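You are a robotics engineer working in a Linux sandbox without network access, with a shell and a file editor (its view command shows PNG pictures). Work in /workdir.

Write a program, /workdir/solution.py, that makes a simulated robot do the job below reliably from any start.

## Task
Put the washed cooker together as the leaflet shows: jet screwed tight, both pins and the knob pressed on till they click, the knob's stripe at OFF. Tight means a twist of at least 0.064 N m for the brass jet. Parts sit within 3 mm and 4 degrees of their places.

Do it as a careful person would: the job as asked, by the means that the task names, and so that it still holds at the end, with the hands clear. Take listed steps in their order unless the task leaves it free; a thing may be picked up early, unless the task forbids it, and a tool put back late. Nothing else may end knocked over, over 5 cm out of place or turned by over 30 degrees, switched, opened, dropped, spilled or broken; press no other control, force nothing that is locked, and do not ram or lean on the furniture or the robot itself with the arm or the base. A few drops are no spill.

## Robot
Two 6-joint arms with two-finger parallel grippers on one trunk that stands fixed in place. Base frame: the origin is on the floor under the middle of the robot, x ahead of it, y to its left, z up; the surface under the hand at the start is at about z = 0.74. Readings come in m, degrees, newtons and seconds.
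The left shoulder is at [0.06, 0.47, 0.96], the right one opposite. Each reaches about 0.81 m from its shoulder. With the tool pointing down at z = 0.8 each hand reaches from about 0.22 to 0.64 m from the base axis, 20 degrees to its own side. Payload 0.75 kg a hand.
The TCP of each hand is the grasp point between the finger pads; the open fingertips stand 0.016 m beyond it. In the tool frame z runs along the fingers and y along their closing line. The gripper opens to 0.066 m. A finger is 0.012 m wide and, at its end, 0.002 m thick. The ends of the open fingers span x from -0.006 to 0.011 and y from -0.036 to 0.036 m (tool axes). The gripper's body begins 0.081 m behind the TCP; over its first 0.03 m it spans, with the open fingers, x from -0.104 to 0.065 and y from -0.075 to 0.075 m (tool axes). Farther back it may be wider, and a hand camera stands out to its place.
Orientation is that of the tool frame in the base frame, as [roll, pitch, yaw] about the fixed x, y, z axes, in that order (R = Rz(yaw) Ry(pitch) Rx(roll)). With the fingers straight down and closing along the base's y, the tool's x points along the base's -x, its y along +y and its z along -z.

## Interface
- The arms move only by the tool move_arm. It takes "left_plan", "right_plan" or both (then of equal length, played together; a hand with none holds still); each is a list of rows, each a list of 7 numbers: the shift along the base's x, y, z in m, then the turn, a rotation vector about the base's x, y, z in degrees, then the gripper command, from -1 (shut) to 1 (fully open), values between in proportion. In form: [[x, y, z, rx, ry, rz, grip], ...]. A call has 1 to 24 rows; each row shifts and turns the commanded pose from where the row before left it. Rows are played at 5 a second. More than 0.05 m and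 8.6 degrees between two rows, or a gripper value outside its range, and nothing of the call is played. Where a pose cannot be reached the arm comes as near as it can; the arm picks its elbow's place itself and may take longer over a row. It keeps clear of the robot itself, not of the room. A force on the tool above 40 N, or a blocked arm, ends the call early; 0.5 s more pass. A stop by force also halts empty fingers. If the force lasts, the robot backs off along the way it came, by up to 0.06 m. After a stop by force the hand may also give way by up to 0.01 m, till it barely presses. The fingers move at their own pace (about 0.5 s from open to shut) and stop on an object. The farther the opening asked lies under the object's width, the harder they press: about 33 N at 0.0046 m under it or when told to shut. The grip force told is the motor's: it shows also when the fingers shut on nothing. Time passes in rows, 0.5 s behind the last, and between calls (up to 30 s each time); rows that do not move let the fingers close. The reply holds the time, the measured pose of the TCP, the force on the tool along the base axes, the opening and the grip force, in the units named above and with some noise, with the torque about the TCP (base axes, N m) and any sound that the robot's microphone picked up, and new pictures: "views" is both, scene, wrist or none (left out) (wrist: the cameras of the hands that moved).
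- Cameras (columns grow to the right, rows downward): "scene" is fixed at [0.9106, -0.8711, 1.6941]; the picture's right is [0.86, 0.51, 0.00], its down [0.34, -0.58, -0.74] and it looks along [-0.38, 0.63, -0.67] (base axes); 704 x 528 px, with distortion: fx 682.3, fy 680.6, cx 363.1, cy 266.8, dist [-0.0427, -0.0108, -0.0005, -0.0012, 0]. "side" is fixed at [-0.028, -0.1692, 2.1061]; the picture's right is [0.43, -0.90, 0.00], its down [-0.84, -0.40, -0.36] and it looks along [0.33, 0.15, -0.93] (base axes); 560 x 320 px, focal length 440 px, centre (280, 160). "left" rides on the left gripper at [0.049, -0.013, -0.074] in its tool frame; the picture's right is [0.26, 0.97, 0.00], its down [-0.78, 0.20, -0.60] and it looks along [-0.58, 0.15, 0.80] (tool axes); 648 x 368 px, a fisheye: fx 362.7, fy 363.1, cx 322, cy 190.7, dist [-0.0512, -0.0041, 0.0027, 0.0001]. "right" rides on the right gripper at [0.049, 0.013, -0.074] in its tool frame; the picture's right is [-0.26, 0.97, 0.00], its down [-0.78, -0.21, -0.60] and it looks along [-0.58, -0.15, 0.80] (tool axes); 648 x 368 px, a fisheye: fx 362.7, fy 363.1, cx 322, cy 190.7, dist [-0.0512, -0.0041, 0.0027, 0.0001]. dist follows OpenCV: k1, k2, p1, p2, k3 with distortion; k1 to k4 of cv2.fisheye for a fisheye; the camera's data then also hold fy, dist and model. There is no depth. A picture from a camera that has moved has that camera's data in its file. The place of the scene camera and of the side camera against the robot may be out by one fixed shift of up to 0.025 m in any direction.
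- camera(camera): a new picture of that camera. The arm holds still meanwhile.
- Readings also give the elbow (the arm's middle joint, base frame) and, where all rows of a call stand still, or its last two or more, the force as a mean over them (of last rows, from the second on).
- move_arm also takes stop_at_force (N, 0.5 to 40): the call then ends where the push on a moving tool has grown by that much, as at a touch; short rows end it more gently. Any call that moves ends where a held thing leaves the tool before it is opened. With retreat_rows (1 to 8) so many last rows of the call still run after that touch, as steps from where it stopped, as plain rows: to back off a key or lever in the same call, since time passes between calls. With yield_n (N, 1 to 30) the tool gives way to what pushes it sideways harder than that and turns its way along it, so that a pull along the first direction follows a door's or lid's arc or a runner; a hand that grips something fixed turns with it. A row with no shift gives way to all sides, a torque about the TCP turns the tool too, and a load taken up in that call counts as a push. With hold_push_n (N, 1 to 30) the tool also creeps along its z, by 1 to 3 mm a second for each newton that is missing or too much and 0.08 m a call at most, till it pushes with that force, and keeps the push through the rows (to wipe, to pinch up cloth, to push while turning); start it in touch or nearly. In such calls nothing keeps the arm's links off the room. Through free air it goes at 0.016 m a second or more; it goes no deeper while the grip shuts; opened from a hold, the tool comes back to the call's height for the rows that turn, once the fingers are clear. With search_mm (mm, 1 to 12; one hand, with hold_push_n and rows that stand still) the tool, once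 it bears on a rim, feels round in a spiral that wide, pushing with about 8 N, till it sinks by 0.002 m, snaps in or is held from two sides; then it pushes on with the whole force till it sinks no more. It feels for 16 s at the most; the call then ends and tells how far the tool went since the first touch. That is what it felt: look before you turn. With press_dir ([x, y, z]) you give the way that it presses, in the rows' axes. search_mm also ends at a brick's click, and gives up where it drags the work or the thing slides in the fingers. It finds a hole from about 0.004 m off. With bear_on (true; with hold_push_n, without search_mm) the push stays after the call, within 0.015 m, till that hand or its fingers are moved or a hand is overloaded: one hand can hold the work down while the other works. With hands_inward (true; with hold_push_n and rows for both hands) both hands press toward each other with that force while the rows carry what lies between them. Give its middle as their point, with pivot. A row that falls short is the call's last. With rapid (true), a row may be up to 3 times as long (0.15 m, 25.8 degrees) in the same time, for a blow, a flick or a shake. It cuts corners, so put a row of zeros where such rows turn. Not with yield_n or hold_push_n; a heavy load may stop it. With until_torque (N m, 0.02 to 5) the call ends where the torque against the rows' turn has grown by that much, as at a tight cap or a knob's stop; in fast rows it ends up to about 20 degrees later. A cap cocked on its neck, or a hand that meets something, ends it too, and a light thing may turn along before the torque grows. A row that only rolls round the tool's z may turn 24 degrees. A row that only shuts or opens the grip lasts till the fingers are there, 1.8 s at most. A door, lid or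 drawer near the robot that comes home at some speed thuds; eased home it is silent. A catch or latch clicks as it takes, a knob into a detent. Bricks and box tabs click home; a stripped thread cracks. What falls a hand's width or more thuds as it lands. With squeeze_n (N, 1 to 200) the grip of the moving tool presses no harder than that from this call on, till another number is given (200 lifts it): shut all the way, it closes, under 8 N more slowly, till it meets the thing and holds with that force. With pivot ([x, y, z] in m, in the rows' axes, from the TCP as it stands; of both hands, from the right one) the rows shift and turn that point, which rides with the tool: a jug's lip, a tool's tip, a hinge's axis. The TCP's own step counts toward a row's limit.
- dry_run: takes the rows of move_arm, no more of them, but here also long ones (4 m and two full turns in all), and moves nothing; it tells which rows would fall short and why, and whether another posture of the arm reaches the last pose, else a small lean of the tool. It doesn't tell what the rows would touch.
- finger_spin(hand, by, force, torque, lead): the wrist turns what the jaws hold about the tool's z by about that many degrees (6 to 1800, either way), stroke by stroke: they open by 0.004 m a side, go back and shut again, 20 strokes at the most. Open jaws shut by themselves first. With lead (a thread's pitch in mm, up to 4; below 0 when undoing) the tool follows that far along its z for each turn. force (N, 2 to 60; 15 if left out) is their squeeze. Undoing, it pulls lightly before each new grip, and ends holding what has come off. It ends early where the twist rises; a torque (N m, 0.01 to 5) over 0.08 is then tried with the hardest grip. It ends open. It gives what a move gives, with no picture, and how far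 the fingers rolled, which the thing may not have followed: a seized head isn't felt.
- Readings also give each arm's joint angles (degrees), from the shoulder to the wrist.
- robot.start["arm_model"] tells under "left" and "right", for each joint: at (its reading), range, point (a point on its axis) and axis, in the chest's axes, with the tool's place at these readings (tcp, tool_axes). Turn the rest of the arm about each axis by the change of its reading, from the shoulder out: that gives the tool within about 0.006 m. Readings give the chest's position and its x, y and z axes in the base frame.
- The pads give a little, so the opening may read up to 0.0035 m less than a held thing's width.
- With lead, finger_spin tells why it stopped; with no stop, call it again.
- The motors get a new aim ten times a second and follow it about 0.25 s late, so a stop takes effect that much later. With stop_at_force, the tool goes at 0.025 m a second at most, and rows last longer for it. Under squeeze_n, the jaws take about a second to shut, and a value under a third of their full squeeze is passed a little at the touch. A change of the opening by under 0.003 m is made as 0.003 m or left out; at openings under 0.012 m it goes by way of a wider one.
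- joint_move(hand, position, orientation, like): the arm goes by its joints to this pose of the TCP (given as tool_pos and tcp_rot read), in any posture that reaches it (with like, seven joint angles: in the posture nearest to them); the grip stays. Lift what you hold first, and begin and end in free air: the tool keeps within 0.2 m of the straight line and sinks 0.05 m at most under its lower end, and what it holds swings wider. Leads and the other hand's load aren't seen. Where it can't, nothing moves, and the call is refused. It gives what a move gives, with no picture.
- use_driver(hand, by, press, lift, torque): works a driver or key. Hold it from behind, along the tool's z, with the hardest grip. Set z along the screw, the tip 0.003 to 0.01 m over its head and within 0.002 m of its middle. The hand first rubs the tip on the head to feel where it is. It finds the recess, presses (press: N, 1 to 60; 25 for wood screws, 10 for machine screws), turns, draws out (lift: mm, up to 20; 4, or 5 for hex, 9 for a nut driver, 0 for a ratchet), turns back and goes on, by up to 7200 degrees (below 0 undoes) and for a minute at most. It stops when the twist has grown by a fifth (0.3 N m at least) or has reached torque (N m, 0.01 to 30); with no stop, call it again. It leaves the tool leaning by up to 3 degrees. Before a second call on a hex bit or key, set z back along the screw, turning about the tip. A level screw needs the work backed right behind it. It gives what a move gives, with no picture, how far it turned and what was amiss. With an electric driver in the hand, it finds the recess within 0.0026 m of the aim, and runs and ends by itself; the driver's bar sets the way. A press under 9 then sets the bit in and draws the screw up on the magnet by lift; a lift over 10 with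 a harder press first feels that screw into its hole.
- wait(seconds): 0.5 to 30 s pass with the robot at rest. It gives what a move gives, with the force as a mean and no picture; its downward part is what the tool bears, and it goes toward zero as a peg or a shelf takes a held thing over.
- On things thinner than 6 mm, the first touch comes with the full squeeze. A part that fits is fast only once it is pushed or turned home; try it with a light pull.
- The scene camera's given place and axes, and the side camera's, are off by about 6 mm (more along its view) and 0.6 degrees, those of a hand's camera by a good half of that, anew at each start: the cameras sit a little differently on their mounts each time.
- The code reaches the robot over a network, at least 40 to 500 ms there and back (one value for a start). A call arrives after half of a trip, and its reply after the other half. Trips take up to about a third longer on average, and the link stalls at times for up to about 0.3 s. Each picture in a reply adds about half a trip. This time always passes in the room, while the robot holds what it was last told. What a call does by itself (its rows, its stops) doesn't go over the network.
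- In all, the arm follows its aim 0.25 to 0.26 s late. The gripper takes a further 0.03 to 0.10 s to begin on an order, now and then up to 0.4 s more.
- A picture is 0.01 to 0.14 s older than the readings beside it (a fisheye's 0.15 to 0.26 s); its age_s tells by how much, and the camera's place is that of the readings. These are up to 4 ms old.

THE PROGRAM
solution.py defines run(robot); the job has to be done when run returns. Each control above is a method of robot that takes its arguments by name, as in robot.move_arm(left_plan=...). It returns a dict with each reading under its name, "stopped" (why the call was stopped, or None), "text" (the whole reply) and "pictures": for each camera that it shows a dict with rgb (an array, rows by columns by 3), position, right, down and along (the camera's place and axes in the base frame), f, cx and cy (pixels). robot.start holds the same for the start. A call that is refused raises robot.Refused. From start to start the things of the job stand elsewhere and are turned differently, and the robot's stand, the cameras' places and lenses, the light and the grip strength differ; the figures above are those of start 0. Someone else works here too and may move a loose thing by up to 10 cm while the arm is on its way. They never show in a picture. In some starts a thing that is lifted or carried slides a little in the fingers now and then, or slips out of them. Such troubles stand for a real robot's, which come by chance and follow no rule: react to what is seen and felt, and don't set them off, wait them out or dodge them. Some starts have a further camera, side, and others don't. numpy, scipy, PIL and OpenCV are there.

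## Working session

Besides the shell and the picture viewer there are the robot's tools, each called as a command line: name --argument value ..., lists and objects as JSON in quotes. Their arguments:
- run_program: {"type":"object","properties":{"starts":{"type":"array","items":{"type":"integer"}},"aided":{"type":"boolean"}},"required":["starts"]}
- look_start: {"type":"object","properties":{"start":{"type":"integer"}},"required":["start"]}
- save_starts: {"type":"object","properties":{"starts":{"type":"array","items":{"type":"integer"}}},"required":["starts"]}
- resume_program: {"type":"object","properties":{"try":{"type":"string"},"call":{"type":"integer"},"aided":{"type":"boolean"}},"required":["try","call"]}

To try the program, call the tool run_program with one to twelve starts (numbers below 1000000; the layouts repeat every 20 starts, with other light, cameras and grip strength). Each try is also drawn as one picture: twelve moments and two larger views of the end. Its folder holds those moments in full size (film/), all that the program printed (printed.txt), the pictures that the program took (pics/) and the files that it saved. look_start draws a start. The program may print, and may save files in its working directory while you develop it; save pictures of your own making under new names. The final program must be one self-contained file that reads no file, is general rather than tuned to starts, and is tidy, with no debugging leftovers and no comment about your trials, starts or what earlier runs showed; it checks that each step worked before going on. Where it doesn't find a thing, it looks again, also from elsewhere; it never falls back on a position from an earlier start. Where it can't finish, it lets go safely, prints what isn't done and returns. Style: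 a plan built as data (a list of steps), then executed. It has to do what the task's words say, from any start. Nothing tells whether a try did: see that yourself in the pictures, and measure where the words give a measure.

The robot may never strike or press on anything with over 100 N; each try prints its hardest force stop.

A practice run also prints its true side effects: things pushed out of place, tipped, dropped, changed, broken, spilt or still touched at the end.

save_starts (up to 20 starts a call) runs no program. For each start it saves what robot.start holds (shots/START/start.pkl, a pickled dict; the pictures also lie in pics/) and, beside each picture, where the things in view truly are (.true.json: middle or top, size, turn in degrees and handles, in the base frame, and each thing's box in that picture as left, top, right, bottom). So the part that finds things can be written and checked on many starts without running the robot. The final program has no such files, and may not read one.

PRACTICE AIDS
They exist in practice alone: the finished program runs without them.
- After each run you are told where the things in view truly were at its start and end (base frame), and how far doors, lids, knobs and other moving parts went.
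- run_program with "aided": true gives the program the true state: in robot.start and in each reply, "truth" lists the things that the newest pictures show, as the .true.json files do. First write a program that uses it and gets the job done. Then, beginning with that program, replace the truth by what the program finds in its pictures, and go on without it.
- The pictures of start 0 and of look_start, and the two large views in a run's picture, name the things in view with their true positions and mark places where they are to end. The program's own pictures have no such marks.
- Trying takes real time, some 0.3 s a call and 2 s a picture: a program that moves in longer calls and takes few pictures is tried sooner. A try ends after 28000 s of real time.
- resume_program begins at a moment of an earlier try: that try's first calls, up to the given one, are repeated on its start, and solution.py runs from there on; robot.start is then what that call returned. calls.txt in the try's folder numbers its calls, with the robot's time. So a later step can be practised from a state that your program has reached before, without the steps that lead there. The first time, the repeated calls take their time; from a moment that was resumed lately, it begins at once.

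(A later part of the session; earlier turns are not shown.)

```bash
cd /workdir; cat runs/050_start228/printed.txt | head -60; head -120 runs/050_start228/calls.txt
```

```text
the cooker is not to be seen
the cooker is not to be seen
the cooker is not to be seen
Not done: brass jet (thread on), brass jet (tighten), mixing tube (set down), flame sensor (press on), spark pin (press on), flame sensor (straighten), spark pin (straighten), burner head (set down), burner crown (set down), burner cap (set down), drip ring (set down), flame sensor (straighten), spark pin (straighten), knob collar (set down), knob (press on), knob (straighten), pan support (hinge on), flame sensor (straighten), spark pin (straighten).
1 0.8 s joint_move
2 1.8 s joint_move
3 5.3 s move_arm
4 8.2 s move_arm
5 9.9 s move_arm
6 10.2 s camera
7 12.3 s move_arm
8 12.6 s camera
9 14.4 s move_arm
10 15.3 s move_arm
11 15.6 s camera
12 18.6 s move_arm
13 19.5 s move_arm
14 19.7 s camera
15 22.6 s move_arm
16 23.6 s move_arm
17 23.8 s camera
18 26.6 s move_arm
19 27.5 s move_arm
20 27.7 s camera
21 31.4 s move_arm
22 32.3 s move_arm
23 32.5 s camera
24 35.6 s move_arm
25 36.5 s move_arm
26 36.7 s camera
27 39.1 s move_arm
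28 40.0 s move_arm
29 40.3 s camera
30 43.5 s move_arm
31 44.5 s move_arm
32 44.7 s camera
33 47.9 s move_arm
34 48.8 s move_arm
35 49.0 s camera
36 52.5 s move_arm
37 53.4 s move_arm
38 53.6 s camera
39 56.8 s move_arm
40 57.8 s move_arm
41 58.0 s camera
42 61.2 s move_arm
43 62.2 s move_arm
44 62.4 s camera
45 65.8 s move_arm
46 66.7 s move_arm
47 66.9 s camera
48 69.6 s move_arm
49 70.6 s move_arm
50 70.8 s camera
51 73.8 s move_arm
52 74.8 s move_arm
53 75.0 s camera
54 78.6 s move_arm
55 79.5 s move_arm
56 79.7 s camera
57 84.3 s move_arm
58 85.2 s move_arm
59 85.5 s camera
60 88.3 s move_arm
61 89.3 s move_arm
62 89.5 s camera
63 93.0 s move_arm
64 93.9 s move_arm
65 94.2 s camera
66 97.3 s move_arm
67 98.2 s move_arm
68 98.4 s camera
69 114.9 s move_arm
70 119.4 s move_arm
71 120.7 s move_arm
72 120.9 s camera
73 122.6 s move_arm
74 122.8 s camera
75 124.7 s move_arm
76 125.6 s move_arm
77 125.8 s camera
78 129.5 s move_arm
79 130.4 s move_arm
80 130.6 s camera
81 134.2 s move_arm
82 135.1 s move_arm
83 135.3 s camera
84 138.6 s move_arm
85 139.5 s move_arm
86 139.8 s camera
87 143.1 s move_arm
88 144.0 s move_arm
89 144.2 s camera
90 146.9 s move_arm
91 147.8 s move_arm
92 148.0 s camera
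93 151.1 s move_arm
94 152.1 s move_arm
95 152.3 s camera
96 155.6 s move_arm
97 156.5 s move_arm
98 156.7 s camera
99 159.5 s move_arm
100 160.4 s move_arm
101 160.6 s camera
102 164.2 s move_arm
103 165.2 s move_arm
104 165.4 s camera
105 168.9 s move_arm
106 169.8 s move_arm
107 170.1 s camera
108 173.5 s move_arm
109 174.4 s move_arm
110 174.6 s camera
111 177.9 s move_arm
112 178.8 s move_arm
113 179.0 s camera
114 181.8 s move_arm
115 182.7 s move_arm
116 182.9 s camera
117 186.0 s move_arm
118 187.0 s move_arm
119 187.2 s camera
120 190.6 s move_arm
```

```bash
cd /workdir; cat src/a_geometry.py src/b_shapes.py src/c_view.py
```

```text
"""Puts the cooker together with two arms, in the order of its leaflet (see PLAN).

Each arm first calibrates itself on its own fingers and on the cooker. Parts are found by fitting models of their edges
to the pictures of the hand cameras. After each step the part is measured in its seat; a step that fails is tried anew.
"""
import copy
from collections import Counter, namedtuple
from itertools import product

import cv2
import numpy as np
from scipy.optimize import least_squares
from scipy.spatial.transform import Rotation

MM = 0.001
DEG = np.pi / 180
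UP = np.array([0.0, 0.0, 1.0])


class Setback(Exception):
    """An attempt at a step has failed."""


# ---------------------------------------------------------------- poses (4 x 4)

def frame(at=(0, 0, 0), axes=np.eye(3)):
    pose = np.eye(4)
    pose[:3, :3], pose[:3, 3] = axes, at
    return pose


def spin(rotvec):
    return cv2.Rodrigues(np.asarray(rotvec, float))[0]


def rotvec(axes):
    return Rotation.from_matrix(axes).as_rotvec()


def about(axis, degrees):
    return spin(np.eye(3)["xyz".index(axis)] * degrees * DEG)


def upright(at, yaw=0.0):
    return frame(at, about("z", yaw))


def inverse(pose):
    return frame(-pose[:3, :3].T @ pose[:3, 3], pose[:3, :3].T)


def carry(pose, points):
    return np.asarray(points, float) @ pose[:3, :3].T + pose[:3, 3]


def nudged(pose, twist):
    """The pose shifted by twist[:3] and turned about its own origin by twist[3:]."""
    return frame(pose[:3, 3] + twist[:3], spin(twist[3:]) @ pose[:3, :3])


def shifted(pose, by):
    return frame(pose[:3, 3] + by, pose[:3, :3])


def gap(start, end):
    """The twist that takes one pose to another."""
    return np.r_[end[:3, 3] - start[:3, 3], rotvec(end[:3, :3] @ start[:3, :3].T)]


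def heading(vector):
    return np.arctan2(vector[1], vector[0]) / DEG


def yaw_of(pose):
    return heading(pose[:3, 0])


def tilt_of(pose):
    return np.arccos(np.clip(pose[2, 2], -1, 1)) / DEG


def stands(pose):
    return tilt_of(pose) < 2


def lies(pose):
    return tilt_of(pose) > 60


def wrap(degrees, period=360):
    return (degrees + period / 2) % period - period / 2


def flat(vector):
    return float(np.hypot(vector[0], vector[1]))


def unit(vectors):
    return vectors / (np.linalg.norm(vectors, axis=-1, keepdims=True) + 1e-12)


def squared_up(axes):
    u, _, v = np.linalg.svd(np.array(axes, float))
    return u @ v


def spread(*sigmas):
    """Standard deviations of a pose: three in mm, three in degrees."""
    return np.array(sigmas, float) * ([MM] * 3 + [DEG] * 3)


def hinged(pose, point, shift_axes, turn_axes):
    """The six twists of a pose that shift it along some axes and turn it about others through a point."""
    return np.block([[shift_axes, np.cross(turn_axes.T, pose[:3, 3] - point).T], [np.zeros((3, 3)), turn_axes]])


# ---------------------------------------------------------------- shapes (sizes in mm)

SKIN = 0.35 * MM


def line(a, b, step):
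    """Points along a straight edge, and its direction at each."""
    count = max(1, int(np.linalg.norm(b - a) / step))
    return a + (b - a) * ((np.arange(count) + 0.5) / count)[:, None], np.tile(unit(b - a), (count, 1))


def slab(points, eye, low, high):
    """The stretch (0 to 1) of each sight line that runs between two heights."""
    if high - low < 2 * SKIN:
        return np.zeros((2, len(points)))
    rise = eye[2] - points[:, 2]
    rise = np.where(abs(rise) < 1e-9, 1e-9, rise)
    a, b = (low + SKIN - points[:, 2]) / rise, (high - SKIN - points[:, 2]) / rise
    return np.maximum(np.minimum(a, b), 0), np.minimum(np.maximum(a, b), 1)


class Round:
    """A disc, ring or cone. Rims: T and B are its top and bottom, t and b its bore's, S its sides."""

    def __init__(self, low, high, radius, bore=0, top=None, at=(0, 0), colour="grey", rims="TBtbS"):
        self.low, self.high, self.radius, self.bore = low * MM, high * MM, radius * MM, bore * MM
        self.top = self.radius if top is None else top * MM
        self.at, self.colour, self.rims = np.r_[at, 0] * MM, colour, rims

    def circle(self, radius, height, step):
        count = int(np.clip(2 * np.pi * radius / step, 10, 72))
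        angle = np.arange(count) * 2 * np.pi / count
        out = np.c_[np.cos(angle), np.sin(angle), np.zeros(count)]
        return self.at + radius * out + height * UP, np.cross(UP, out)

    def moved(self, by):
        twin = copy.copy(self)
        twin.at, twin.low, twin.high = self.at + by * [1, 1, 0], self.low + by[2], self.high + by[2]
        return twin

    def edges(self, eye, step):
        rims = dict(T=(self.top, self.high), B=(self.radius, self.low),
                    t=(self.bore, self.high), b=(self.bore, self.low))
        found = [self.circle(*rim, step) for key, rim in rims.items() if key in self.rims and rim[0]]
        away = eye - self.at
        if "S" in self.rims and flat(away) > 1.5 * self.radius:
            for side in (-1, 1):
                out = about("z", heading(away) + side * np.arccos(self.radius / flat(away)) / DEG)[:, 0]
                found.append(line(self.at + self.radius * out + self.low * UP,
                                  self.at + self.top * out + self.high * UP, step))
        return found

    def skin(self, step):
        levels = (0.25, 0.75)
        top = [self.circle(self.bore + k * (self.top - self.bore), self.high, step)[0] for k in levels]
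        wall = [self.circle(self.radius + k * (self.top - self.radius),
                            self.low + k * (self.high - self.low), step)[0] for k in levels]
        return np.vstack(top + wall)

    def distance(self, points):
        out = np.linalg.norm((points - self.at)[:, :2], axis=1)
        return np.max([out - self.radius, self.bore - out, points[:, 2] - self.high, self.low - points[:, 2]], 0)

    def hides(self, points, eye):
        first, last = slab(points, eye, self.low, self.high)
        start, way = (points - self.at)[:, :2], (eye - points)[:, :2]
        nearest = np.clip(-(start * way).sum(1) / ((way * way).sum(1) + 1e-12), first, last)
        near, a, b = (np.linalg.norm(start + way * t[:, None], axis=1) for t in (nearest, first, last))
        return (first < last) & (near < min(self.radius, self.top) - SKIN) & (np.maximum(a, b) > self.bore + SKIN)


class Prism:
    """An upright prism on a convex outline that runs anticlockwise."""

    def __init__(self, low, high, outline, colour="grey", rims="TBS"):
        self.low, self.high, self.colour, self.rims = low * MM, high * MM, colour, rims
        self.corners = np.c_[outline, np.zeros(len(outline))] * MM
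        self.next, self.radius = np.roll(self.corners, -1, 0), np.linalg.norm(self.corners, axis=1).max()

    def moved(self, by):
        low, high = (self.low + by[2]) / MM, (self.high + by[2]) / MM
        return Prism(low, high, (self.corners + by)[:, :2] / MM, self.colour, self.rims)

    def edges(self, eye, step):
        found = []
        for a, b in zip(self.corners, self.next):
            low, high = self.low * UP, self.high * UP
            ends = dict(T=(a + high, b + high), B=(a + low, b + low), S=(a + low, a + high))
            found += [line(*ends[key], max(step, np.linalg.norm(b - a) / 40)) for key in self.rims]
        return found

    def skin(self, step):
        middle = self.corners.mean(0)
        rim = np.vstack([line(a, b, step)[0] for a, b in zip(self.corners, self.next)])
        return np.vstack([(rim + middle) / 2 + self.high * UP, rim + (self.low + self.high) / 2 * UP])

    def distance(self, points):
        sides = [(points - a) @ unit(np.cross(b - a, UP)) for a, b in zip(self.corners, self.next)]
        return np.max(sides + [points[:, 2] - self.high, self.low - points[:, 2]], 0)

    def hides(self, points, eye):
        first, last = slab(points, eye, self.low, self.high)
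        for a, b in zip(self.corners, self.next):
            out = unit(np.cross(b - a, UP))
            outside, rate = (points - a) @ out + SKIN, (eye - points) @ out
            crossing = -outside / np.where(abs(rate) < 1e-9, 1e-9, rate)
            first = np.where(rate < 0, np.maximum(first, crossing), first)
            last = np.where(rate < 0, last, np.minimum(last, crossing))
        return first < last


def box(x0, x1, y0, y1, yaw=0):
    return np.array([(x0, y0), (x1, y0), (x1, y1), (x0, y1)]) @ about("z", yaw)[:2, :2].T


def polygon(radius, sides):
    return np.array([about("z", k * 360 / sides)[:2, 0] * radius for k in range(sides)])


def hidden(solids, pose, points, eye):
    """Which points the solids, standing at pose, hide from the eye."""
    back = inverse(pose)
    points, eye = carry(back, points), carry(back, eye)
    return np.any([solid.hides(points, eye) for solid in solids], 0)


def outline(solids, pose, eye, step):
    """The visible edges of the solids, in their own frame: points and directions."""
    eye = carry(inverse(pose), eye)
    edges = [edge for solid in solids for edge in solid.edges(eye, step)]
    points, ways = (np.vstack(column) for column in zip(*edges))
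    seen = np.flatnonzero(~hidden(solids, np.eye(4), points, eye))
    if lies(pose):      # rims that are seen edge-on would count many times over
        cells = np.round(points[seen] @ np.linalg.svd(eye[None])[2][1:].T / step)
        seen = seen[np.unique(cells, axis=0, return_index=True)[1]]
    return points[seen], ways[seen]


# ---------------------------------------------------------------- pictures

# One finger in the tool frame (mm; y counts from its inner face): its crisp edges, and its bulk.
FINGER_EDGES = np.array([[(7.2, 0, 15.5), (-0.9, 0, 15.5)],
                         [(-2.5, 0.2, 13.1), (-11.3, 2.6, -11.6)],
                         [(8.3, 3.2, 13.9), (11.7, 9.8, -2.4)]]) * MM
FINGER_BULK = [np.array(points) * MM for points in (
    [(8, 0, 15.5), (8, 2.6, 15.5), (-1.7, 0, 15.5), (-1.7, 2.6, 15.5), (16, 18, -22),
     (17, 0, -48), (17, 24, -48), (-24, 6, -48), (-24, 24, -48)],
    [(10 + 12 * np.cos(a), y, -44 + 12 * np.sin(a)) for a in np.arange(12) * np.pi / 6 for y in (8, 38)],
    [(x, y, -48) for x in (-30, 5) for y in (10, 55)])]

# For each colour: the least and the most yellowness, redness and brightness that it shows.
COLOURS = dict(brass=[(0.125, 0, 0.1), (1, 0.13, 2)], copper=[(0.03, 0.12, 0.1), (0.16, 1, 2)],
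               red=[(-0.06, 0.09, 0.1), (0.04, 1, 2)], white=[(-0.05, -0.05, 0.72), (0.05, 0.04, 2)],
               grey=[(-0.06, -0.06, 0.25), (0.04, 0.03, 0.92)], black=[(-0.08, -0.08, -1), (0.05, 0.04, 0.6)],
               shade=[(-0.08, -0.08, -1), (0.12, 0.1, 0.64)], enamel=[(-0.08, -0.08, -1), (0.05, 0.04, 0.85)],
               ceramic=[(-0.05, -0.05, 0.4), (0.05, 0.06, 2)])


def on_fingers(points, opening):
    """Points of one finger, laid on both."""
    return [(points + [0, opening / 2, 0]) * [1, side, 1] for side in (1, -1)]


def sample(image, pixels):
    """The image at these pixels, and 0 outside it."""
    grid = np.asarray(pixels, np.float32).reshape(-1, 2)
    count = len(grid)
    grid = np.pad(grid, ((0, -count % 256), (0, 0))).reshape(-1, 256, 2)
    values = cv2.remap(image, grid, None, cv2.INTER_LINEAR)
    return values.reshape(-1, *image.shape[2:])[:count].reshape(*np.shape(pixels)[:-1], *image.shape[2:])


class View:
    """A picture of a hand's fisheye camera, taken from a known pose."""

    def __init__(self, picture, pose):
        self.picture, self.rgb, self.pose = picture, picture["rgb"], pose
        self.focal = np.array([picture["f"], picture["fy"]])
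        self.centre = np.array([picture["cx"], picture["cy"]])
        self.dist = np.array(picture["dist"][:4])
        self.image = cv2.GaussianBlur(self.rgb.astype(np.float32), (0, 0), 0.7)
        self.free = np.pad(np.ones(np.array(self.rgb.shape[:2]) - 4, np.float32), 2)
        self.blockers, self.maps = [], {}

    @property
    def eye(self):
        return self.pose[:3, 3]

    def bend(self, angle):
        return 1 + angle ** 2 * np.polyval(self.dist[::-1], angle ** 2)

    def project(self, points):
        local = (points - self.eye) @ self.pose[:3, :3]
        off = np.hypot(local[..., 0], local[..., 1]) + 1e-12
        angle = np.minimum(np.arctan2(off, local[..., 2]), 1.5)
        return local[..., :2] * (angle * self.bend(angle) / off)[..., None] * self.focal + self.centre

    def ray(self, pixels):
        off = (np.asarray(pixels, float) - self.centre) / self.focal
        angle = bent = np.linalg.norm(off, axis=-1, keepdims=True) + 1e-12
        for _ in range(8):
            angle = bent / self.bend(angle)
        return np.concatenate([off / bent * np.sin(angle), np.cos(angle)], -1) @ self.pose[:3, :3].T

    def on_level(self, pixels, height):
        ray = self.ray(pixels)
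        return self.eye + ray * ((height - self.eye[2]) / np.minimum(ray[..., 2:], -1e-3))

    def mask_fingers(self, tool, opening):
        for bulk in FINGER_BULK:
            for finger in on_fingers(bulk, opening):
                between = np.linspace(0, 1, 9)[:, None, None, None]
                cloud = (finger[:, None] * between + finger[None] * (1 - between)).reshape(-1, 3)
                hull = cv2.convexHull(np.round(self.project(carry(tool, cloud))).astype(np.int32))
                cv2.fillConvexPoly(self.free, hull, 0)
                cv2.polylines(self.free, [hull], True, 0, 4)

    def sees(self, points):
        seen = sample(self.free, self.project(points)) > 0.99
        for solids, pose in self.blockers:
            seen &= ~hidden(solids, pose, points, self.eye)
        return seen

    def across(self, points, ways):
        """Where edge points fall in the picture, and the direction across each edge."""
        pixels = self.project(points)
        along = unit(self.project(points + ways * 0.1 * MM) - pixels)
        return pixels, along[..., ::-1] * [1, -1]

    def find_edges(self, pixels, normals, reach):
        """For each point: how far along its normal the likeliest edge lies, and how clear it is."""
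        steps = np.arange(-reach - 1.5, reach + 1.51, 0.5)
        comb = pixels[:, None] + normals[:, None] * steps[:, None]
        along = (normals[:, ::-1] * [1, -1])[:, None]
        profile = sum(sample(self.image, comb + k * along) for k in (-1, 0, 1)) / 3
        free = sample(self.free, comb) > 0.99
        slope = np.linalg.norm(profile[:, 2:] - profile[:, :-2], axis=2)
        slope *= 140 / (40 + (profile[:, 2:] + profile[:, :-2]).mean(2) / 2)
        left, middle, right = slope[:, :-2], slope[:, 1:-1], slope[:, 2:]
        peak = (middle >= left) & (middle > right) & free[:, :-4] & free[:, 4:]
        merit = peak * np.minimum(middle, 25 + middle / 10) * np.exp(-(steps[2:-2] / reach) ** 2)
        best = np.arange(len(pixels)), merit.argmax(1)
        curve = np.minimum(left[best] - 2 * middle[best] + right[best], -1e-6)
        offset = steps[2:-2][best[1]] + np.clip(0.25 * (left[best] - right[best]) / curve, -0.25, 0.25)
        return offset, np.clip((middle[best] - 3) / 10, 0, 1) * peak[best]

    def grain(self, blur):
        """The direction and strength of the picture's edges, spread over blur pixels."""
        if blur not in self.maps:
            gain = 17 / (40 + self.image.mean(2, keepdims=True))
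            dx, dy = (cv2.Sobel(self.image, -1, *order) * gain for order in ((1, 0), (0, 1)))
            grain = np.dstack([(dx * dx - dy * dy).sum(2), 2 * (dx * dy).sum(2)])
            grain *= (self.free / ((dx * dx + dy * dy).sum(2) + 50))[..., None]
            self.maps[blur] = cv2.GaussianBlur(grain, (0, 0), blur)
        return self.maps[blur]

    def scan(self, points, ways, shifts, blur):
        """For each shift of these edges: how well the picture's edges run along them, to within blur pixels."""
        x, y = self.across(points + shifts.mean(0), ways)[1].T
        grain = sample(self.grain(blur), self.project(points + shifts[:, None]))
        return (grain * np.c_[x * x - y * y, 2 * x * y]).sum(2).mean(1)

    def clutter(self, points):
        """How much of the picture at these points is edges, from 0 to 1."""
        return (np.linalg.norm(sample(self.grain(1.6), self.project(points)), axis=1) * self.sees(points)).mean()

    def hue(self, colour):
        red, green, blue = self.image.transpose(2, 0, 1)
        total = red + green + blue + 20
        tones = np.dstack([(green - blue) / total, (red - green) / total, total / np.percentile(total, 90)])
        low, high = np.array(COLOURS[colour])
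        return np.clip(np.minimum(tones - low, high - tones) / [0.03, 0.03, 0.2] + 0.5, 0, 1).prod(2)

    def dots(self):
        """How clearly each pixel has a small dark spot beside it."""
        found = 0
        for blur in (1.3, 2.6):
            smooth = cv2.GaussianBlur(np.log(self.image.mean(2) + 30), (0, 0), blur)
            xx, yy, xy = (cv2.Sobel(smooth, -1, *order) for order in ((2, 0), (0, 2), (1, 1)))
            found = np.maximum(found, (xx + yy - np.hypot(xx - yy, 2 * xy)) * blur ** 2)
        return cv2.dilate(np.clip(2.5 * found - 0.4, 0, 1) * cv2.erode(self.free, np.ones((7, 7))), np.ones((15, 15)))

    def tint(self, colour):
        """How well each pixel has this colour, from 0 to 1."""
        if colour not in self.maps:
            self.maps[colour] = ((self.dots() if colour == "dotted" else self.hue(colour)) * self.free).astype(np.float32)
        return self.maps[colour]

    def colour_match(self, solids, pose, shifts=np.zeros((1, 3))):
        """For each shift of the solids: how well the picture has their colours."""
        found, shown = 0, 1e-3
        for solid in solids:
            if solid.colour:
                points = carry(pose, solid.skin(max(3 * MM, solid.radius / 2)))
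                points = points[~hidden(solids, pose, points, self.eye)]
                if len(points):
                    pixels = self.project(points + shifts[:, None])
                    found = found + sample(self.tint(solid.colour), pixels).sum(1)
                    shown = shown + sample(self.free, pixels).sum(1)
        return found / shown + np.zeros(len(shifts))


class Fit:
    """A shape's pose as pictures show it."""

    def __init__(self, pose, matched=0.0, expected=0, information=None):
        self.pose, self.matched, self.expected, self.information = pose, matched, expected, information
        self.share = self.merit = matched / max(expected, 12)


def fit_edges(views, edges_of, pose, sigma, reaches, start=None):
    """Moves a shape till its edges lie on those in the pictures; sigma is how far the pose may be off.

    edges_of(view, pose) gives the edges that should show; reaches are the search widths in pixels.
    """
    sigma = np.asarray(sigma)
    loose = sigma if sigma.ndim == 2 else np.diag(sigma)
    twist = np.zeros(6) if start is None else np.linalg.lstsq(loose, gap(pose, start), rcond=None)[0]
    fit = Fit(pose)
    for reach in reaches:
        now = nudged(pose, loose @ twist)
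        offsets, weights, slopes = [], [], []
        for view in views:
            points, ways = edges_of(view, now)
            points, ways = carry(now, points), ways @ now[:3, :3].T
            seen = view.sees(points)
            if not seen.any():
                continue
            points = points[seen]
            pixels, normals = view.across(points, ways[seen])
            offset, weight = view.find_edges(pixels, normals, reach)
            rate = np.stack([((view.project(points + 0.1 * MM * axis) - pixels) * normals).sum(1)
                             for axis in np.eye(3)], 1) / (0.1 * MM)
            offsets.append(offset)
            weights.append(weight)
            slopes.append(np.c_[rate, np.cross(points - now[:3, 3], rate)])
        if not offsets:
            return Fit(pose)
        offset, weight, slope = np.concatenate(offsets), np.concatenate(weights), np.vstack(slopes)
        scale, step = max(reach / 4, 0.7), np.zeros(6)
        for soft in (3, 2, 1.5, 1, 1):
            miss = offset - slope @ loose @ step
            trust = weight / (1 + (miss / (soft * scale)) ** 2) / (1.5 * scale) ** 2
            information = slope.T @ (slope * trust[:, None])
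            step = np.linalg.solve(loose.T @ information @ loose + np.eye(6),
                                   loose.T @ slope.T @ (trust * offset) - twist)
        miss = offset - slope @ loose @ step
        twist = twist + step
        fit = Fit(nudged(pose, loose @ twist), (weight * np.exp(-miss ** 2 / 2)).sum(), len(miss), information)
    return fit


def edges_of(solids):
    def edges(view, pose):
        pixel = np.linalg.norm(view.eye - pose[:3, 3]) / view.focal[0]
        return outline(solids, pose, view.eye, 3.5 * pixel)
    return edges


def fit_shape(views, solids, pose, sigma, reaches=(6, 4, 3, 2.5, 2), start=None):
    return fit_edges(views, edges_of(solids), pose, sigma, reaches, start)


def lattice(step, *halves):
    """Shifts, step apart, out to these half widths along x, y and z."""
    ticks = [np.arange(-int(half / step), int(half / step) + 1) * step for half in halves]
    return np.stack(np.meshgrid(*ticks), -1).reshape(-1, 3)


def peaks(places, scores, apart, count):
    """Indices of the best scores whose places lie apart."""
    scores, found = np.array(scores, float), []
    while len(found) < count and np.isfinite(scores).any():
        found.append(scores.argmax())
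        scores[np.linalg.norm(places - places[found[-1]], axis=1) < apart] = -np.inf
    return found
```

```bash
cd /workdir; cat src/f_survey.py src/f_zfind.py src/g_work.py
```

```text
# ---------------------------------------------------------------- calibration

def fit_mount(views, mount):
    """The camera's true place on the hand, from pictures of its own fingers."""
    def finger_edges(view, _):
        edges = [line(*ends, 1.3 * MM) for finger in on_fingers(FINGER_EDGES, view.opening) for ends in finger]
        return [np.vstack(column) for column in zip(*edges)]

    bare = [View(view.picture, mount) for view in views]
    for view, taken in zip(bare, views):
        view.opening = taken.opening
    shifts = lattice(1.2 * MM, 10 * MM, 10 * MM, 22 * MM) @ mount[:3, :3].T
    loose = np.kron(np.eye(2), mount[:3, :3]) * spread(2.5, 2.5, 5, 0.12, 0.12, 0.12)
    scores = sum(view.scan(*finger_edges(view, None), shifts, 2.5) for view in bare)
    fits = [fit_edges(bare, finger_edges, np.eye(4), loose, (5, 4, 3, 2, 2), start=frame(shifts[k]))
            for k in peaks(shifts, scores, 2.5 * MM, 6)]
    best = max(fits, key=lambda fit: fit.matched)
    return inverse(best.pose) @ mount


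def redness(colours):
    return (colours[..., 0] - colours[..., 1]) / (colours.sum(-1) + 30)


def spot_cooker(view, near, within):
    """Looks for the cooker in one picture: first its well, then the copper socket beside it."""
    guesses = []
    for tile in lattice(60 * MM, within + 29 * MM, within + 29 * MM, 0):
        pose = upright(near + tile)
        points, ways = outline(BURNER, pose, view.eye, 5 * MM)
        shifts = lattice(2.5 * MM, 30 * MM, 30 * MM, 0)
        for lift in (-12, 0, 12):
            lifted = shifts + unit(view.eye - pose[:3, 3]) * lift * MM
            scores = view.scan(carry(pose, points), ways, lifted, 2.5)
            guesses.append(np.r_[pose[:3, 3] + lifted[scores.argmax()], scores.max()])
    guesses, fits = np.array(guesses), []
    for k in peaks(guesses[:, :3], guesses[:, 3], 8 * MM, 4):
        poses = [upright(guesses[k, :3], yaw) for yaw in range(0, 360, 3)]
        sockets = np.array([carry(pose, np.r_[COPPER_SOCKET, 9] * MM) for pose in poses])
        smooth = cv2.GaussianBlur(view.image * view.free[..., None], (0, 0), 4)
        pose = poses[redness(sample(smooth, view.project(sockets))).argmax()]
        fits.append(fit_shape([view], COOKER, pose, spread(8, 8, 8, 2, 2, 3), (10, 8, 8, 6, 6, 4, 4, 3, 2)))
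    return max(fits, key=lambda fit: fit.matched)


class Survey:
    """Where the cooker stands for one arm and how that arm errs, fitted to its sightings of the cooker."""

    def __init__(self, arm):
        self.arm, self.sightings, self.cooker = arm, [], None

    def add(self, view, fit):
        lever = np.eye(6)
        lever[:3, 3:] = np.cross(fit.pose[:3, 3] - view.tool[:3, 3], np.eye(3))
        noise = lever @ np.diag(spread(0.25, 0.25, 0.25, 0.07, 0.07, 0.07) ** 2) @ lever.T
        weights = np.linalg.inv(np.linalg.cholesky(np.linalg.inv(fit.information + np.eye(6)) + noise))
        self.sightings.append((view.joints, inverse(view.tool) @ fit.pose, weights))

        def cooker(x):
            return upright([x[15], x[16], COOKER_TOP], x[17])

        def misses(x):
            seen = [weights @ gap(cooker(x), self.arm.chain.pose(joints, x[:15]) @ relative)
                    for joints, relative, weights in self.sightings]
            return np.concatenate([miss / (1 + miss @ miss / 25) ** 0.25 for miss in seen] + [x[:15] / ERROR_SIZE])

        start = np.r_[self.arm.errors, fit.pose[:2, 3], yaw_of(fit.pose)]
        result = least_squares(misses, start, x_scale=np.r_[ERROR_SIZE, 5 * MM, 5 * MM, 1], max_nfev=15)
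        self.arm.errors, self.cooker, self.misses = result.x[:15], cooker(result.x), result.fun

    def sight(self, view):
        """Adds what a picture shows of the cooker, if it does."""
        fit = Fit(None)
        if len(self.sightings) >= 2:
            fit = fit_shape([view], COOKER, self.cooker, spread(4, 4, 4, 1, 1, 1), (8, 6, 4, 3, 2, 2))
        if fit.share < 0.5:
            near = (WORK_PLACE, 150 * MM) if self.cooker is None else (self.cooker[:3, 3], 50 * MM)
            fit = max(fit, spot_cooker(view, *near), key=lambda fit: fit.matched)
        if fit.share > 0.4 and fit.matched > 100:
            self.add(view, fit)

    @property
    def sound(self):
        """Whether enough sightings agree with each other."""
        return len(self.sightings) >= 6 and np.sqrt(np.mean(self.misses[:-15] ** 2)) < 1.5


# ---------------------------------------------------------------- finding parts

STANDING = [np.eye(3)]


def fallen(part, step=20):
    """The attitudes of a part that has fallen: lying if it is slender, else leaning on something."""
    if part.slender:
        return [about("z", yaw) @ about("y", 90) @ about("z", part.period / 2) for yaw in range(0, 360, step)]
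    return [about("z", yaw) @ about("y", tilt) for tilt in (9, 19, 29) for yaw in range(0, 360, 2 * step)]


def resting(part, point, attitude):
    """The part's pose in this attitude, with its middle over the point and its bottom level with it."""
    pose = frame(axes=attitude)
    return shifted(pose, point - np.r_[part.middle(pose)[:2], part.bottom(pose)])


def ground(part, pose):
    """The point under the middle of a resting part."""
    return np.r_[part.middle(pose)[:2], part.bottom(pose)]


def leeway(part, pose):
    """How far a resting part may be from a pose that was guessed for it."""
    low = abs(part.bottom(pose) - part.stands) < 7 * MM
    tilts = (0.3, 0.3) if stands(pose) else (10, 1.5 if low else 4) if lies(pose) else (6, 6)
    sigmas = spread(3, 3, 2 if low and stands(pose) else 4, *tilts, 5 if part.period else 0)
    return hinged(pose, part.middle(pose), np.eye(3), pose[:3, :3]) * sigmas


def judge(views, part, start, reaches):
    """Fits a resting part to pictures, and rates the fit by its edges, its colours and how much of the part shows."""
    fit = fit_shape(views, part.solids, start, leeway(part, start), reaches)
    whole = sum(len(edges_of(part.solids)(view, fit.pose)[0]) for view in views)
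    colour = np.mean([view.colour_match(part.solids, fit.pose)[0] for view in views])
    fit.merit = fit.share * min(1, 0.3 + colour) * min(1, 2 * fit.expected / whole)
    return fit


def spins(view, part, pose):
    """The likeliest poses of a part near this one, as it is turned about its axis."""
    if not part.period or lies(pose):
        return [pose]
    shifts, guesses = lattice(1 * MM, 3 * MM, 3 * MM, 0), []
    for yaw in np.arange(0, part.period, max(3, part.period / 36)):
        turned = pose @ upright((0, 0, 0), yaw)
        points, ways = edges_of(part.solids)(view, turned)
        scores = view.scan(carry(turned, points), ways @ turned[:3, :3].T, shifts, 1.0)
        guesses.append(np.r_[shifts[scores.argmax()], yaw, scores.max()])
    guesses = np.array(guesses)
    return [shifted(pose @ upright((0, 0, 0), guesses[k, 3]), guesses[k, :3])
            for k in peaks(guesses[:, 3:4], guesses[:, 4], part.period / 5, 3)]


def end_for_end(part, pose):
    return pose @ frame(part.height * UP, about("x", 180))


def footed(view, pose):
    """The pose of the lying tube, with its chamfered end as its foot. A chamfer shifts the dark bore toward the eye."""
    if carry(inverse(pose), view.eye)[2] < TUBE.height / 2:
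        pose = end_for_end(TUBE, pose)
    outside = [Round(0, TUBE.height / MM, TUBE.radius / MM, rims="TS")]
    end = fit_shape([view], outside, pose, spread(1, 1, 1, 1, 1, 1), (4, 3, 2, 2)).pose @ frame(TUBE.height * UP)
    eye = unit(carry(inverse(end), view.eye))
    arc = np.array([about("z", heading(eye) + turn)[:, 0] for turn in range(-40, 41, 5)])
    far, near = (sample(view.image, view.project(carry(end, arc * radius * MM))).mean() + 1 for radius in (-8.7, 10.3))
    return end_for_end(TUBE, pose) if np.log(far / near) > min(0, 0.4 - 1.4 * eye[2]) else pose


def spot(view, part, near, within, vacant, attitudes=STANDING):
    """The best match for a part in one picture, among the vacant places that are level with a point and near it."""
    half, poses, scores = min(within, 45 * MM), [], []
    for centre in near + lattice(2 * half, within + half - MM, within + half - MM, 0):
        pixel = np.linalg.norm(view.eye - centre) / view.focal[0]
        shifts = lattice(2.5 * pixel, half, half, 0)
        shown = view.sees(centre + part.height / 2 * UP + shifts) | (part.radius > 30 * MM)
        shifts = shifts[shown & vacant(part, centre + shifts)]
        if len(shifts) and pixel < 1.7 * MM and view.sees(centre + lattice(half, half, half, 0)).any():
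            for pose in (resting(part, centre, attitude) for attitude in attitudes):
                points, ways = outline(part.solids, pose, view.eye, max(4 * pixel, part.radius / 6))
                match = view.scan(carry(pose, points), ways @ pose[:3, :3].T, shifts, 1.6)
                match *= 0.3 + view.colour_match(part.solids, pose, shifts)
                for k in peaks(shifts, match, 6 * MM, 2):
                    poses.append(shifted(pose, shifts[k]))
                    scores.append(match[k])
    places = np.array([np.r_[part.middle(pose), pose[:3, 2] * 0.05] for pose in poses])
    reaches = (4, 3, 2.5, 2) if attitudes is STANDING else (8, 6, 4, 3, 2.5, 2)
    fits = [judge([view], part, start, reaches)
            for k in peaks(places, scores, 6 * MM, 4 if attitudes is STANDING else 10)
            for start in spins(view, part, poses[k])]
    return max(fits, key=lambda fit: fit.merit, default=Fit(upright(near)))


# ---------------------------------------------------------------- grasping

LEANS = range(0, 55, 3)                                       # of the hand against a standing part
PAD = np.array([3, 0, 9]) * MM                                # tool frame: where the pads take a part
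FINGERTIP = np.array([(8, 0, 15.5), (-1.7, 0, 15.5)]) * MM    # and their corners
GRIPPER = np.vstack([lattice(10 * MM, 85 * MM, 75 * MM, 0) + np.array([-20, 0, -81]) * MM,
                     lattice(7 * MM, 15 * MM, 30 * MM, 0) + np.array([50, 0, -72]) * MM])


def grasp_pose(part, pose, turn, lean):
    """The tool's pose for holding a part; turn and lean count in the part's own frame."""
    axes = hand_axes(turn, lean)
    depth = max(-(axes @ (FINGERTIP[0] - PAD))[2], 6.5 * MM)
    grasp = pose @ frame(about("z", turn) @ [part.ahead, part.aside, part.tip + depth] - axes @ PAD, axes)
    return shifted(grasp, max(0, part.bottom(pose) + MM - carry(grasp, FINGERTIP)[:, 2].min()) * UP)


def slewed(part, pose, degrees):
    """A part's pose turned about the vertical through its middle."""
    middle = part.middle(pose)
    return upright(middle, degrees) @ frame(-middle) @ pose


def turns_at(part, pose):
    """The hand's turns against a part in this pose at which the fingers close about level."""
    if tilt_of(pose) < 6 or part.period and not part.slender:
        return [turn for turn in part.turns if abs((pose[:3, :3] @ about("z", turn))[2, 1]) < 0.35]
    return [heading(pose[2, :2]) + more for more in (0, 180)]


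def headroom(part, pose):
    """How far the fingertips go down beside a part."""
    return 2 * part.radius if lies(pose) else part.height - part.tip + (8 * MM if tilt_of(pose) > 6 else 0)


def facing(tool):
    """The azimuth of the plane in which the fingers lean."""
    return heading(tool[:3, 1]) - 90


def hand_points(opening):
    """Points on the outside of the fingers and the gripper's body, in the tool frame."""
    corners = FINGER_BULK[0]
    finger = np.vstack([line(corners[a], corners[b], 4 * MM)[0] for a, b in ((1, 4), (4, 6), (0, 5), (3, 8))]
                       + [corners, FINGER_BULK[1], FINGER_BULK[2]])
    return np.vstack(on_fingers(finger, opening) + [GRIPPER])


def nearness(points, things):
    """How near the points come to the things, which are pairs of solids and their pose."""
    room = np.inf
    for solids, pose in things:
        local = carry(inverse(pose), points)
        local = local[local[:, 2] < max(solid.high for solid in solids) + 10 * MM]
        if len(local):
            room = min([room] + [solid.distance(local).min() for solid in solids if solid.high > solid.low])
    return room


def clearance(tool, points, things):
    """How near the hand's points come to the things, or the gripper's body to the trays' rims."""
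    return min(nearness(carry(tool, points), things), carry(tool, GRIPPER)[:, 2].min() - TABLE - 14 * MM)
```

```bash
cd /workdir; cat src/h_scout.py
```

```text
# ---------------------------------------------------------------- a hand that looks

# Two rounds of pictures of one side of the table: the points looked at, and the hand's lean.
SURVEYS = [([(0.30, 0.24), (0.30, 0.44), (0.54, 0.44), (0.54, 0.24)], -9),
           ([(0.25, 0.12), (0.25, 0.35), (0.42, 0.53), (0.44, 0.33), (0.64, 0.40), (0.62, 0.20)], 6)]
CLOSE_SEARCH = (8, 6, 4, 3, 2, 2)
STRAY_LEVELS = np.r_[TABLE + np.array([2, 14, 26]) * MM, COOKER_TOP + np.array([0, 12, 24]) * MM, WELL]
CONVINCING = 0.46       # the merit from which a fit in a close picture is believed


class Scout(Arm):
    """An arm with its own measure of where things stand.

    Both arms share fitted, the places of the parts on the cooker in its frame, and tilts, the azimuths toward which
    such parts were last seen to tilt.
    """

    def __init__(self, robot, side, fitted, tilts):
        super().__init__(robot, side)
        self.sign = 1 if side == "left" else -1
        self.fitted, self.tilts, self.places, self.strays, self.cooker = fitted, tilts, {}, set(), None
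        self.part, self.held, self.bumped, self.misses = None, None, False, []

    def model(self, without=None):
        """The cooker as it is built so far."""
        return COOKER + [solid.moved(at) for part, at in self.fitted.items() if part is not without
                         for solid in part.solids]

    def seat(self, part):
        """A part's pose on the finished cooker."""
        pose = self.cooker @ frame(part.seat)
        return upright(pose[:3, 3], self.azimuth(pose[:3, 3])) if part.swing else pose

    def things(self, without=None):
        return [(BODY + self.model(without), self.cooker)] + [
            (part.solids, pose) for part, pose in self.places.items() if part is not without]

    def raised(self, pose):
        """The pose at a height where the hand and its load pass over everything, drawn in if the arm needs it."""
        safe = COOKER_TOP + max(solid.high for solid in self.model()) + 22 * MM
        lowest = carry(pose, hand_points(self.grip))[:, 2].min()
        if self.part:
            lowest = min(lowest, self.part.bottom(pose @ self.held))
        inward = unit((self.chain.shoulder - pose[:3, 3]) * [1, 1, 0])
        options = (shifted(pose, max(0, safe - lowest) * UP + back * MM * inward) for back in range(0, 80, 4))
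        return next((option for option in options if self.solve(option) is not None), pose)

    def travel(self, pose):
        """Goes up, across and down to a pose, halting at the corners so as not to cut them."""
        def aloft(joints):      # the hand and its load may tip on the way across
            higher = self.solve(self.raised(self.chain.pose(joints, self.errors)))
            return joints if higher is None else higher

        route = [self.goal]
        for corner, across in ((self.raised(self.aim), False), (self.raised(pose), True), (pose, False)):
            if np.linalg.norm(gap(self.chain.pose(route[-1], self.errors), corner)) > 0.1 * MM:
                stretch = self.route([corner], 25 * MM, route[-1])
                route += [aloft(joints) for joints in stretch] if across else stretch
                route += route[-1:] * 2
        self.play(route)

    def park(self):
        self.travel(frame([0.33, 0.4 * self.sign, 0.97], hand_axes(-15 * self.sign)))

    def look_at(self, point, distance, lean=0, aside=0, roll=0):
        """A picture of the point, in a list that is empty if the arm cannot get there."""
        things = [] if self.cooker is None else self.things()
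        for farther in range(0, 100, 15):
            pose = self.viewpoint(np.array(point), (distance + farther) * MM, lean, aside, roll)
            if pose is None:
                break
            if clearance(pose, hand_points(self.grip), things) > 9 * MM:
                self.travel(pose)
                self.rest()
                return [self.look()]
        return []

    def calibrate(self):
        """Finds the camera's place on the hand, then the cooker and the arm's errors."""
        self.travel(self.viewpoint(WORK_PLACE, 0.3))
        views = []
        for opening in (20 * MM, FULL_OPENING):
            self.set_grip(opening)
            views.append(self.look())
        self.mount = fit_mount(views, self.mount)
        for _ in range(3):
            survey = Survey(self)
            for stand in CALIBRATION_VIEWS:
                for view in self.look_at(WORK_PLACE if survey.cooker is None else survey.cooker[:3, 3], *stand):
                    survey.sight(view)
            if survey.sound:
                self.cooker = survey.cooker
                return
        raise Setback("the cooker is not to be seen")

    def see_cooker(self, view, without=None):
        """Corrects the cooker's place by a picture; tells whether that shows it near where it was."""
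        fit = fit_shape([view], self.model(without), self.cooker, spread(4, 4, 0.7, 0.2, 0.2, 0.4), CLOSE_SEARCH)
        seen = fit.share > 0.4 and fit.matched > 60
        if seen:
            self.cooker = upright([*fit.pose[:2, 3], COOKER_TOP], yaw_of(fit.pose))
        return seen

    def find_cooker(self):
        """Looks for the cooker after it may have been pushed."""
        model, shifts = self.model(), lattice(3 * MM, 110 * MM, 110 * MM, 0)
        for distance, aside in ((240, 0), (300, 25), (300, -25)):
            for view in self.look_at(self.cooker[:3, 3], distance, aside=aside):
                view.blockers = [(self.part.solids, view.tool @ self.held)] if self.part else []
                points, ways = outline(model, self.cooker, view.eye, 8 * MM)
                scores = view.scan(carry(self.cooker, points), ways @ self.cooker[:3, :3].T, shifts, 2.5)
                starts = [self.cooker] + [shifted(self.cooker, shifts[k]) for k in peaks(shifts, scores, 10 * MM, 3)]
                fit = max((fit_shape([view], model, start, spread(8, 8, 0.7, 0.2, 0.2, 5), (14, 12, 10) + CLOSE_SEARCH)
                           for start in starts), key=lambda fit: fit.matched)
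                if fit.share > 0.4 and fit.matched > 100:
                    self.cooker = upright([*fit.pose[:2, 3], COOKER_TOP], yaw_of(fit.pose))
                    return
        raise Setback("the cooker is not to be seen")

    def vacant(self, part, points):
        """At which of these points a loose part could rest: on the cooker or beside it, and, unless it has strayed,
        clear of the other parts."""
        local, burner = carry(inverse(self.cooker), points), self.cooker[:3, 3]
        in_well = np.linalg.norm(local[:, :2], axis=1) < 38 * MM - part.radius
        floor = np.where(TOP.distance(local * [1, 1, 0]) > MM, TABLE, np.where(in_well, WELL, COOKER_TOP))
        vacant = (points[:, 2] > floor - 8 * MM) & (points[:, 2] < floor + 42 * MM)
        vacant &= (points[:, 0] > PLATFORM) & (points[:, 0] < 0.8) & (abs(points[:, 1]) < 0.62)
        vacant &= (points[:, 0] < burner[0] + 0.17) | (abs(points[:, 1] - burner[1]) > 0.33)    # the leaflet
        for other, pose in self.places.items():
            if other is not part and part not in self.strays:
                apart = np.linalg.norm((points - pose[:3, 3])[:, :2], axis=1)
                vacant &= (apart > other.radius + part.radius - 6 * MM) | (apart < other.radius - part.radius - 30 * MM)
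        return vacant

    def has_room(self, part, pose):
        """Whether a slender stray in this pose would be clear of what is known to be there, and may look like it."""
        if not (part.slender and part in self.strays) or flat(pose[:3, 3] - self.seat(part)[:3, 3]) < 4 * MM:
            return True
        axis, things = carry(pose, np.linspace(0.05, 0.95, 7)[:, None] * part.height * UP), self.things(part)
        return nearness(axis, things) > 0 and nearness(axis[3:4], things) > part.radius * (1 if stands(pose) else 0.6)

    def guesses(self, views, part, near, within, attitudes=STANDING):
        """Where these pictures may show a part, on the table or on the cooker, the likeliest pose first."""
        for view in views:
            view.blockers = [(BODY, self.cooker)]
        levels = [part.stands, COOKER_TOP, WELL] if part in self.strays else [part.stands]
        fits = [spot(view, part, np.r_[near[:2], level], within, self.vacant, attitudes)
                for view, level in product(views, levels)]
        fits = [fit for fit in fits if fit.merit > 0.35 and self.has_room(part, fit.pose)]
        places = np.array([part.middle(fit.pose) for fit in fits])
        votes = [fit.merit / 10 + sum(other.merit for other, at in zip(fits, places) if flat(at - place) < 15 * MM)
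                 for fit, place in zip(fits, places)]
        return [fits[k].pose for k in peaks(places, votes, 15 * MM, 3)]

    def overlook(self, aims, lean):
        self.grip = FULL_OPENING
        return [view for x, y in aims for view in self.look_at([x, self.sign * y, TABLE], 360, lean)]

    def survey(self, parts):
        """Looks over this hand's side of the table and notes where the parts seem to be."""
        views = self.overlook(*SURVEYS[0])
        for part in parts:
            for pose in self.guesses(views, part, [0.5, 0.3 * self.sign], 0.35)[:1]:
                self.places[part] = pose

    def outlooks(self, part, last):
        """Pictures to search for a part, with the area for each set: round its last place, then everywhere."""
        if last is not None:
            near = ground(part, last)
            yield [view for aside in (-25, 25) for view in self.look_at(near, 280, aside=aside)], near, 0.13
        for survey in SURVEYS:
            yield self.overlook(*survey), [0.5, 0.3 * self.sign], 0.35
            if part in self.strays:
                middle = carry(self.cooker, [-70 * MM, 0, 0])
                yield self.look_at(middle, 330, survey[1], 2 * survey[1]), middle, 0.22

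    def haunts(self, part):
        """Poses in which to look for a part, the likeliest first."""
        last = self.places.pop(part, None)
        if last is not None:
            yield last
        for views, near, within in self.outlooks(part, last):
            yield from self.guesses(views, part, near, within)
            if part.slender or part in self.strays:
                yield from self.guesses(views, part, near, within, fallen(part, 30))

    def examine(self, part, guess):
        """Looks closely at a guessed pose, and at a stray part from two sides. Gives the pictures and the best fit."""
        near, stray = ground(part, guess), part in self.strays
        stand = part.middle(guess), 260 if part.radius > 50 * MM else 170
        aside = wrap(heading(guess[:3, 2]) - self.azimuth(near), 180) * lies(guess)
        views = self.look_at(*stand, aside=aside) or self.look_at(*stand)
        if not views:
            return views, Fit(guess)
        if stray:
            views += self.look_at(*stand, aside=aside - np.copysign(45, aside)) or self.look_at(*stand, aside=25)
        for view in views:
            view.blockers = [(BODY + self.model(part), self.cooker)]

        def candidates():
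            if stray:
                yield judge(views, part, guess, CLOSE_SEARCH)
            for attitudes in (STANDING, fallen(part, 30))[:1 + (stray or part.slender)]:
                for level, view in product(STRAY_LEVELS if stray else near[2:], views):
                    fit = spot(view, part, np.r_[near[:2], level], 30 * MM, self.vacant, attitudes)
                    yield judge(views, part, fit.pose, CLOSE_SEARCH) if stray and fit.merit > 0.25 else fit
            if stray and lies(best.pose):
                yield judge(views, part, end_for_end(part, best.pose), CLOSE_SEARCH)

        def worth(fit):
            return fit.merit * (1.12 if stands(fit.pose) else 1) if self.has_room(part, fit.pose) else 0

        best = Fit(guess)
        for fit in candidates():
            best = max(best, fit, key=worth)
            if best.merit > (0.7 if stray else 0.6):
                break
        return views, best

    def find(self, part):
        """Finds a loose part and measures its pose from close by; gives those pictures."""
        self.grip = FULL_OPENING
        for guess in self.haunts(part):
            for _ in range(3):
                views, fit = self.examine(part, guess)
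                if fit.merit < CONVINCING - 0.05 * (len(views) > 1):
                    break
                if flat(ground(part, fit.pose) - ground(part, guess)) < 20 * MM and lies(fit.pose) == lies(guess):
                    self.places[part] = footed(views[0], fit.pose) if part is TUBE and lies(guess) else fit.pose
                    return views
                guess = fit.pose
        self.strays.add(part)
        raise Setback(f"the {part.name} is not to be seen")
```

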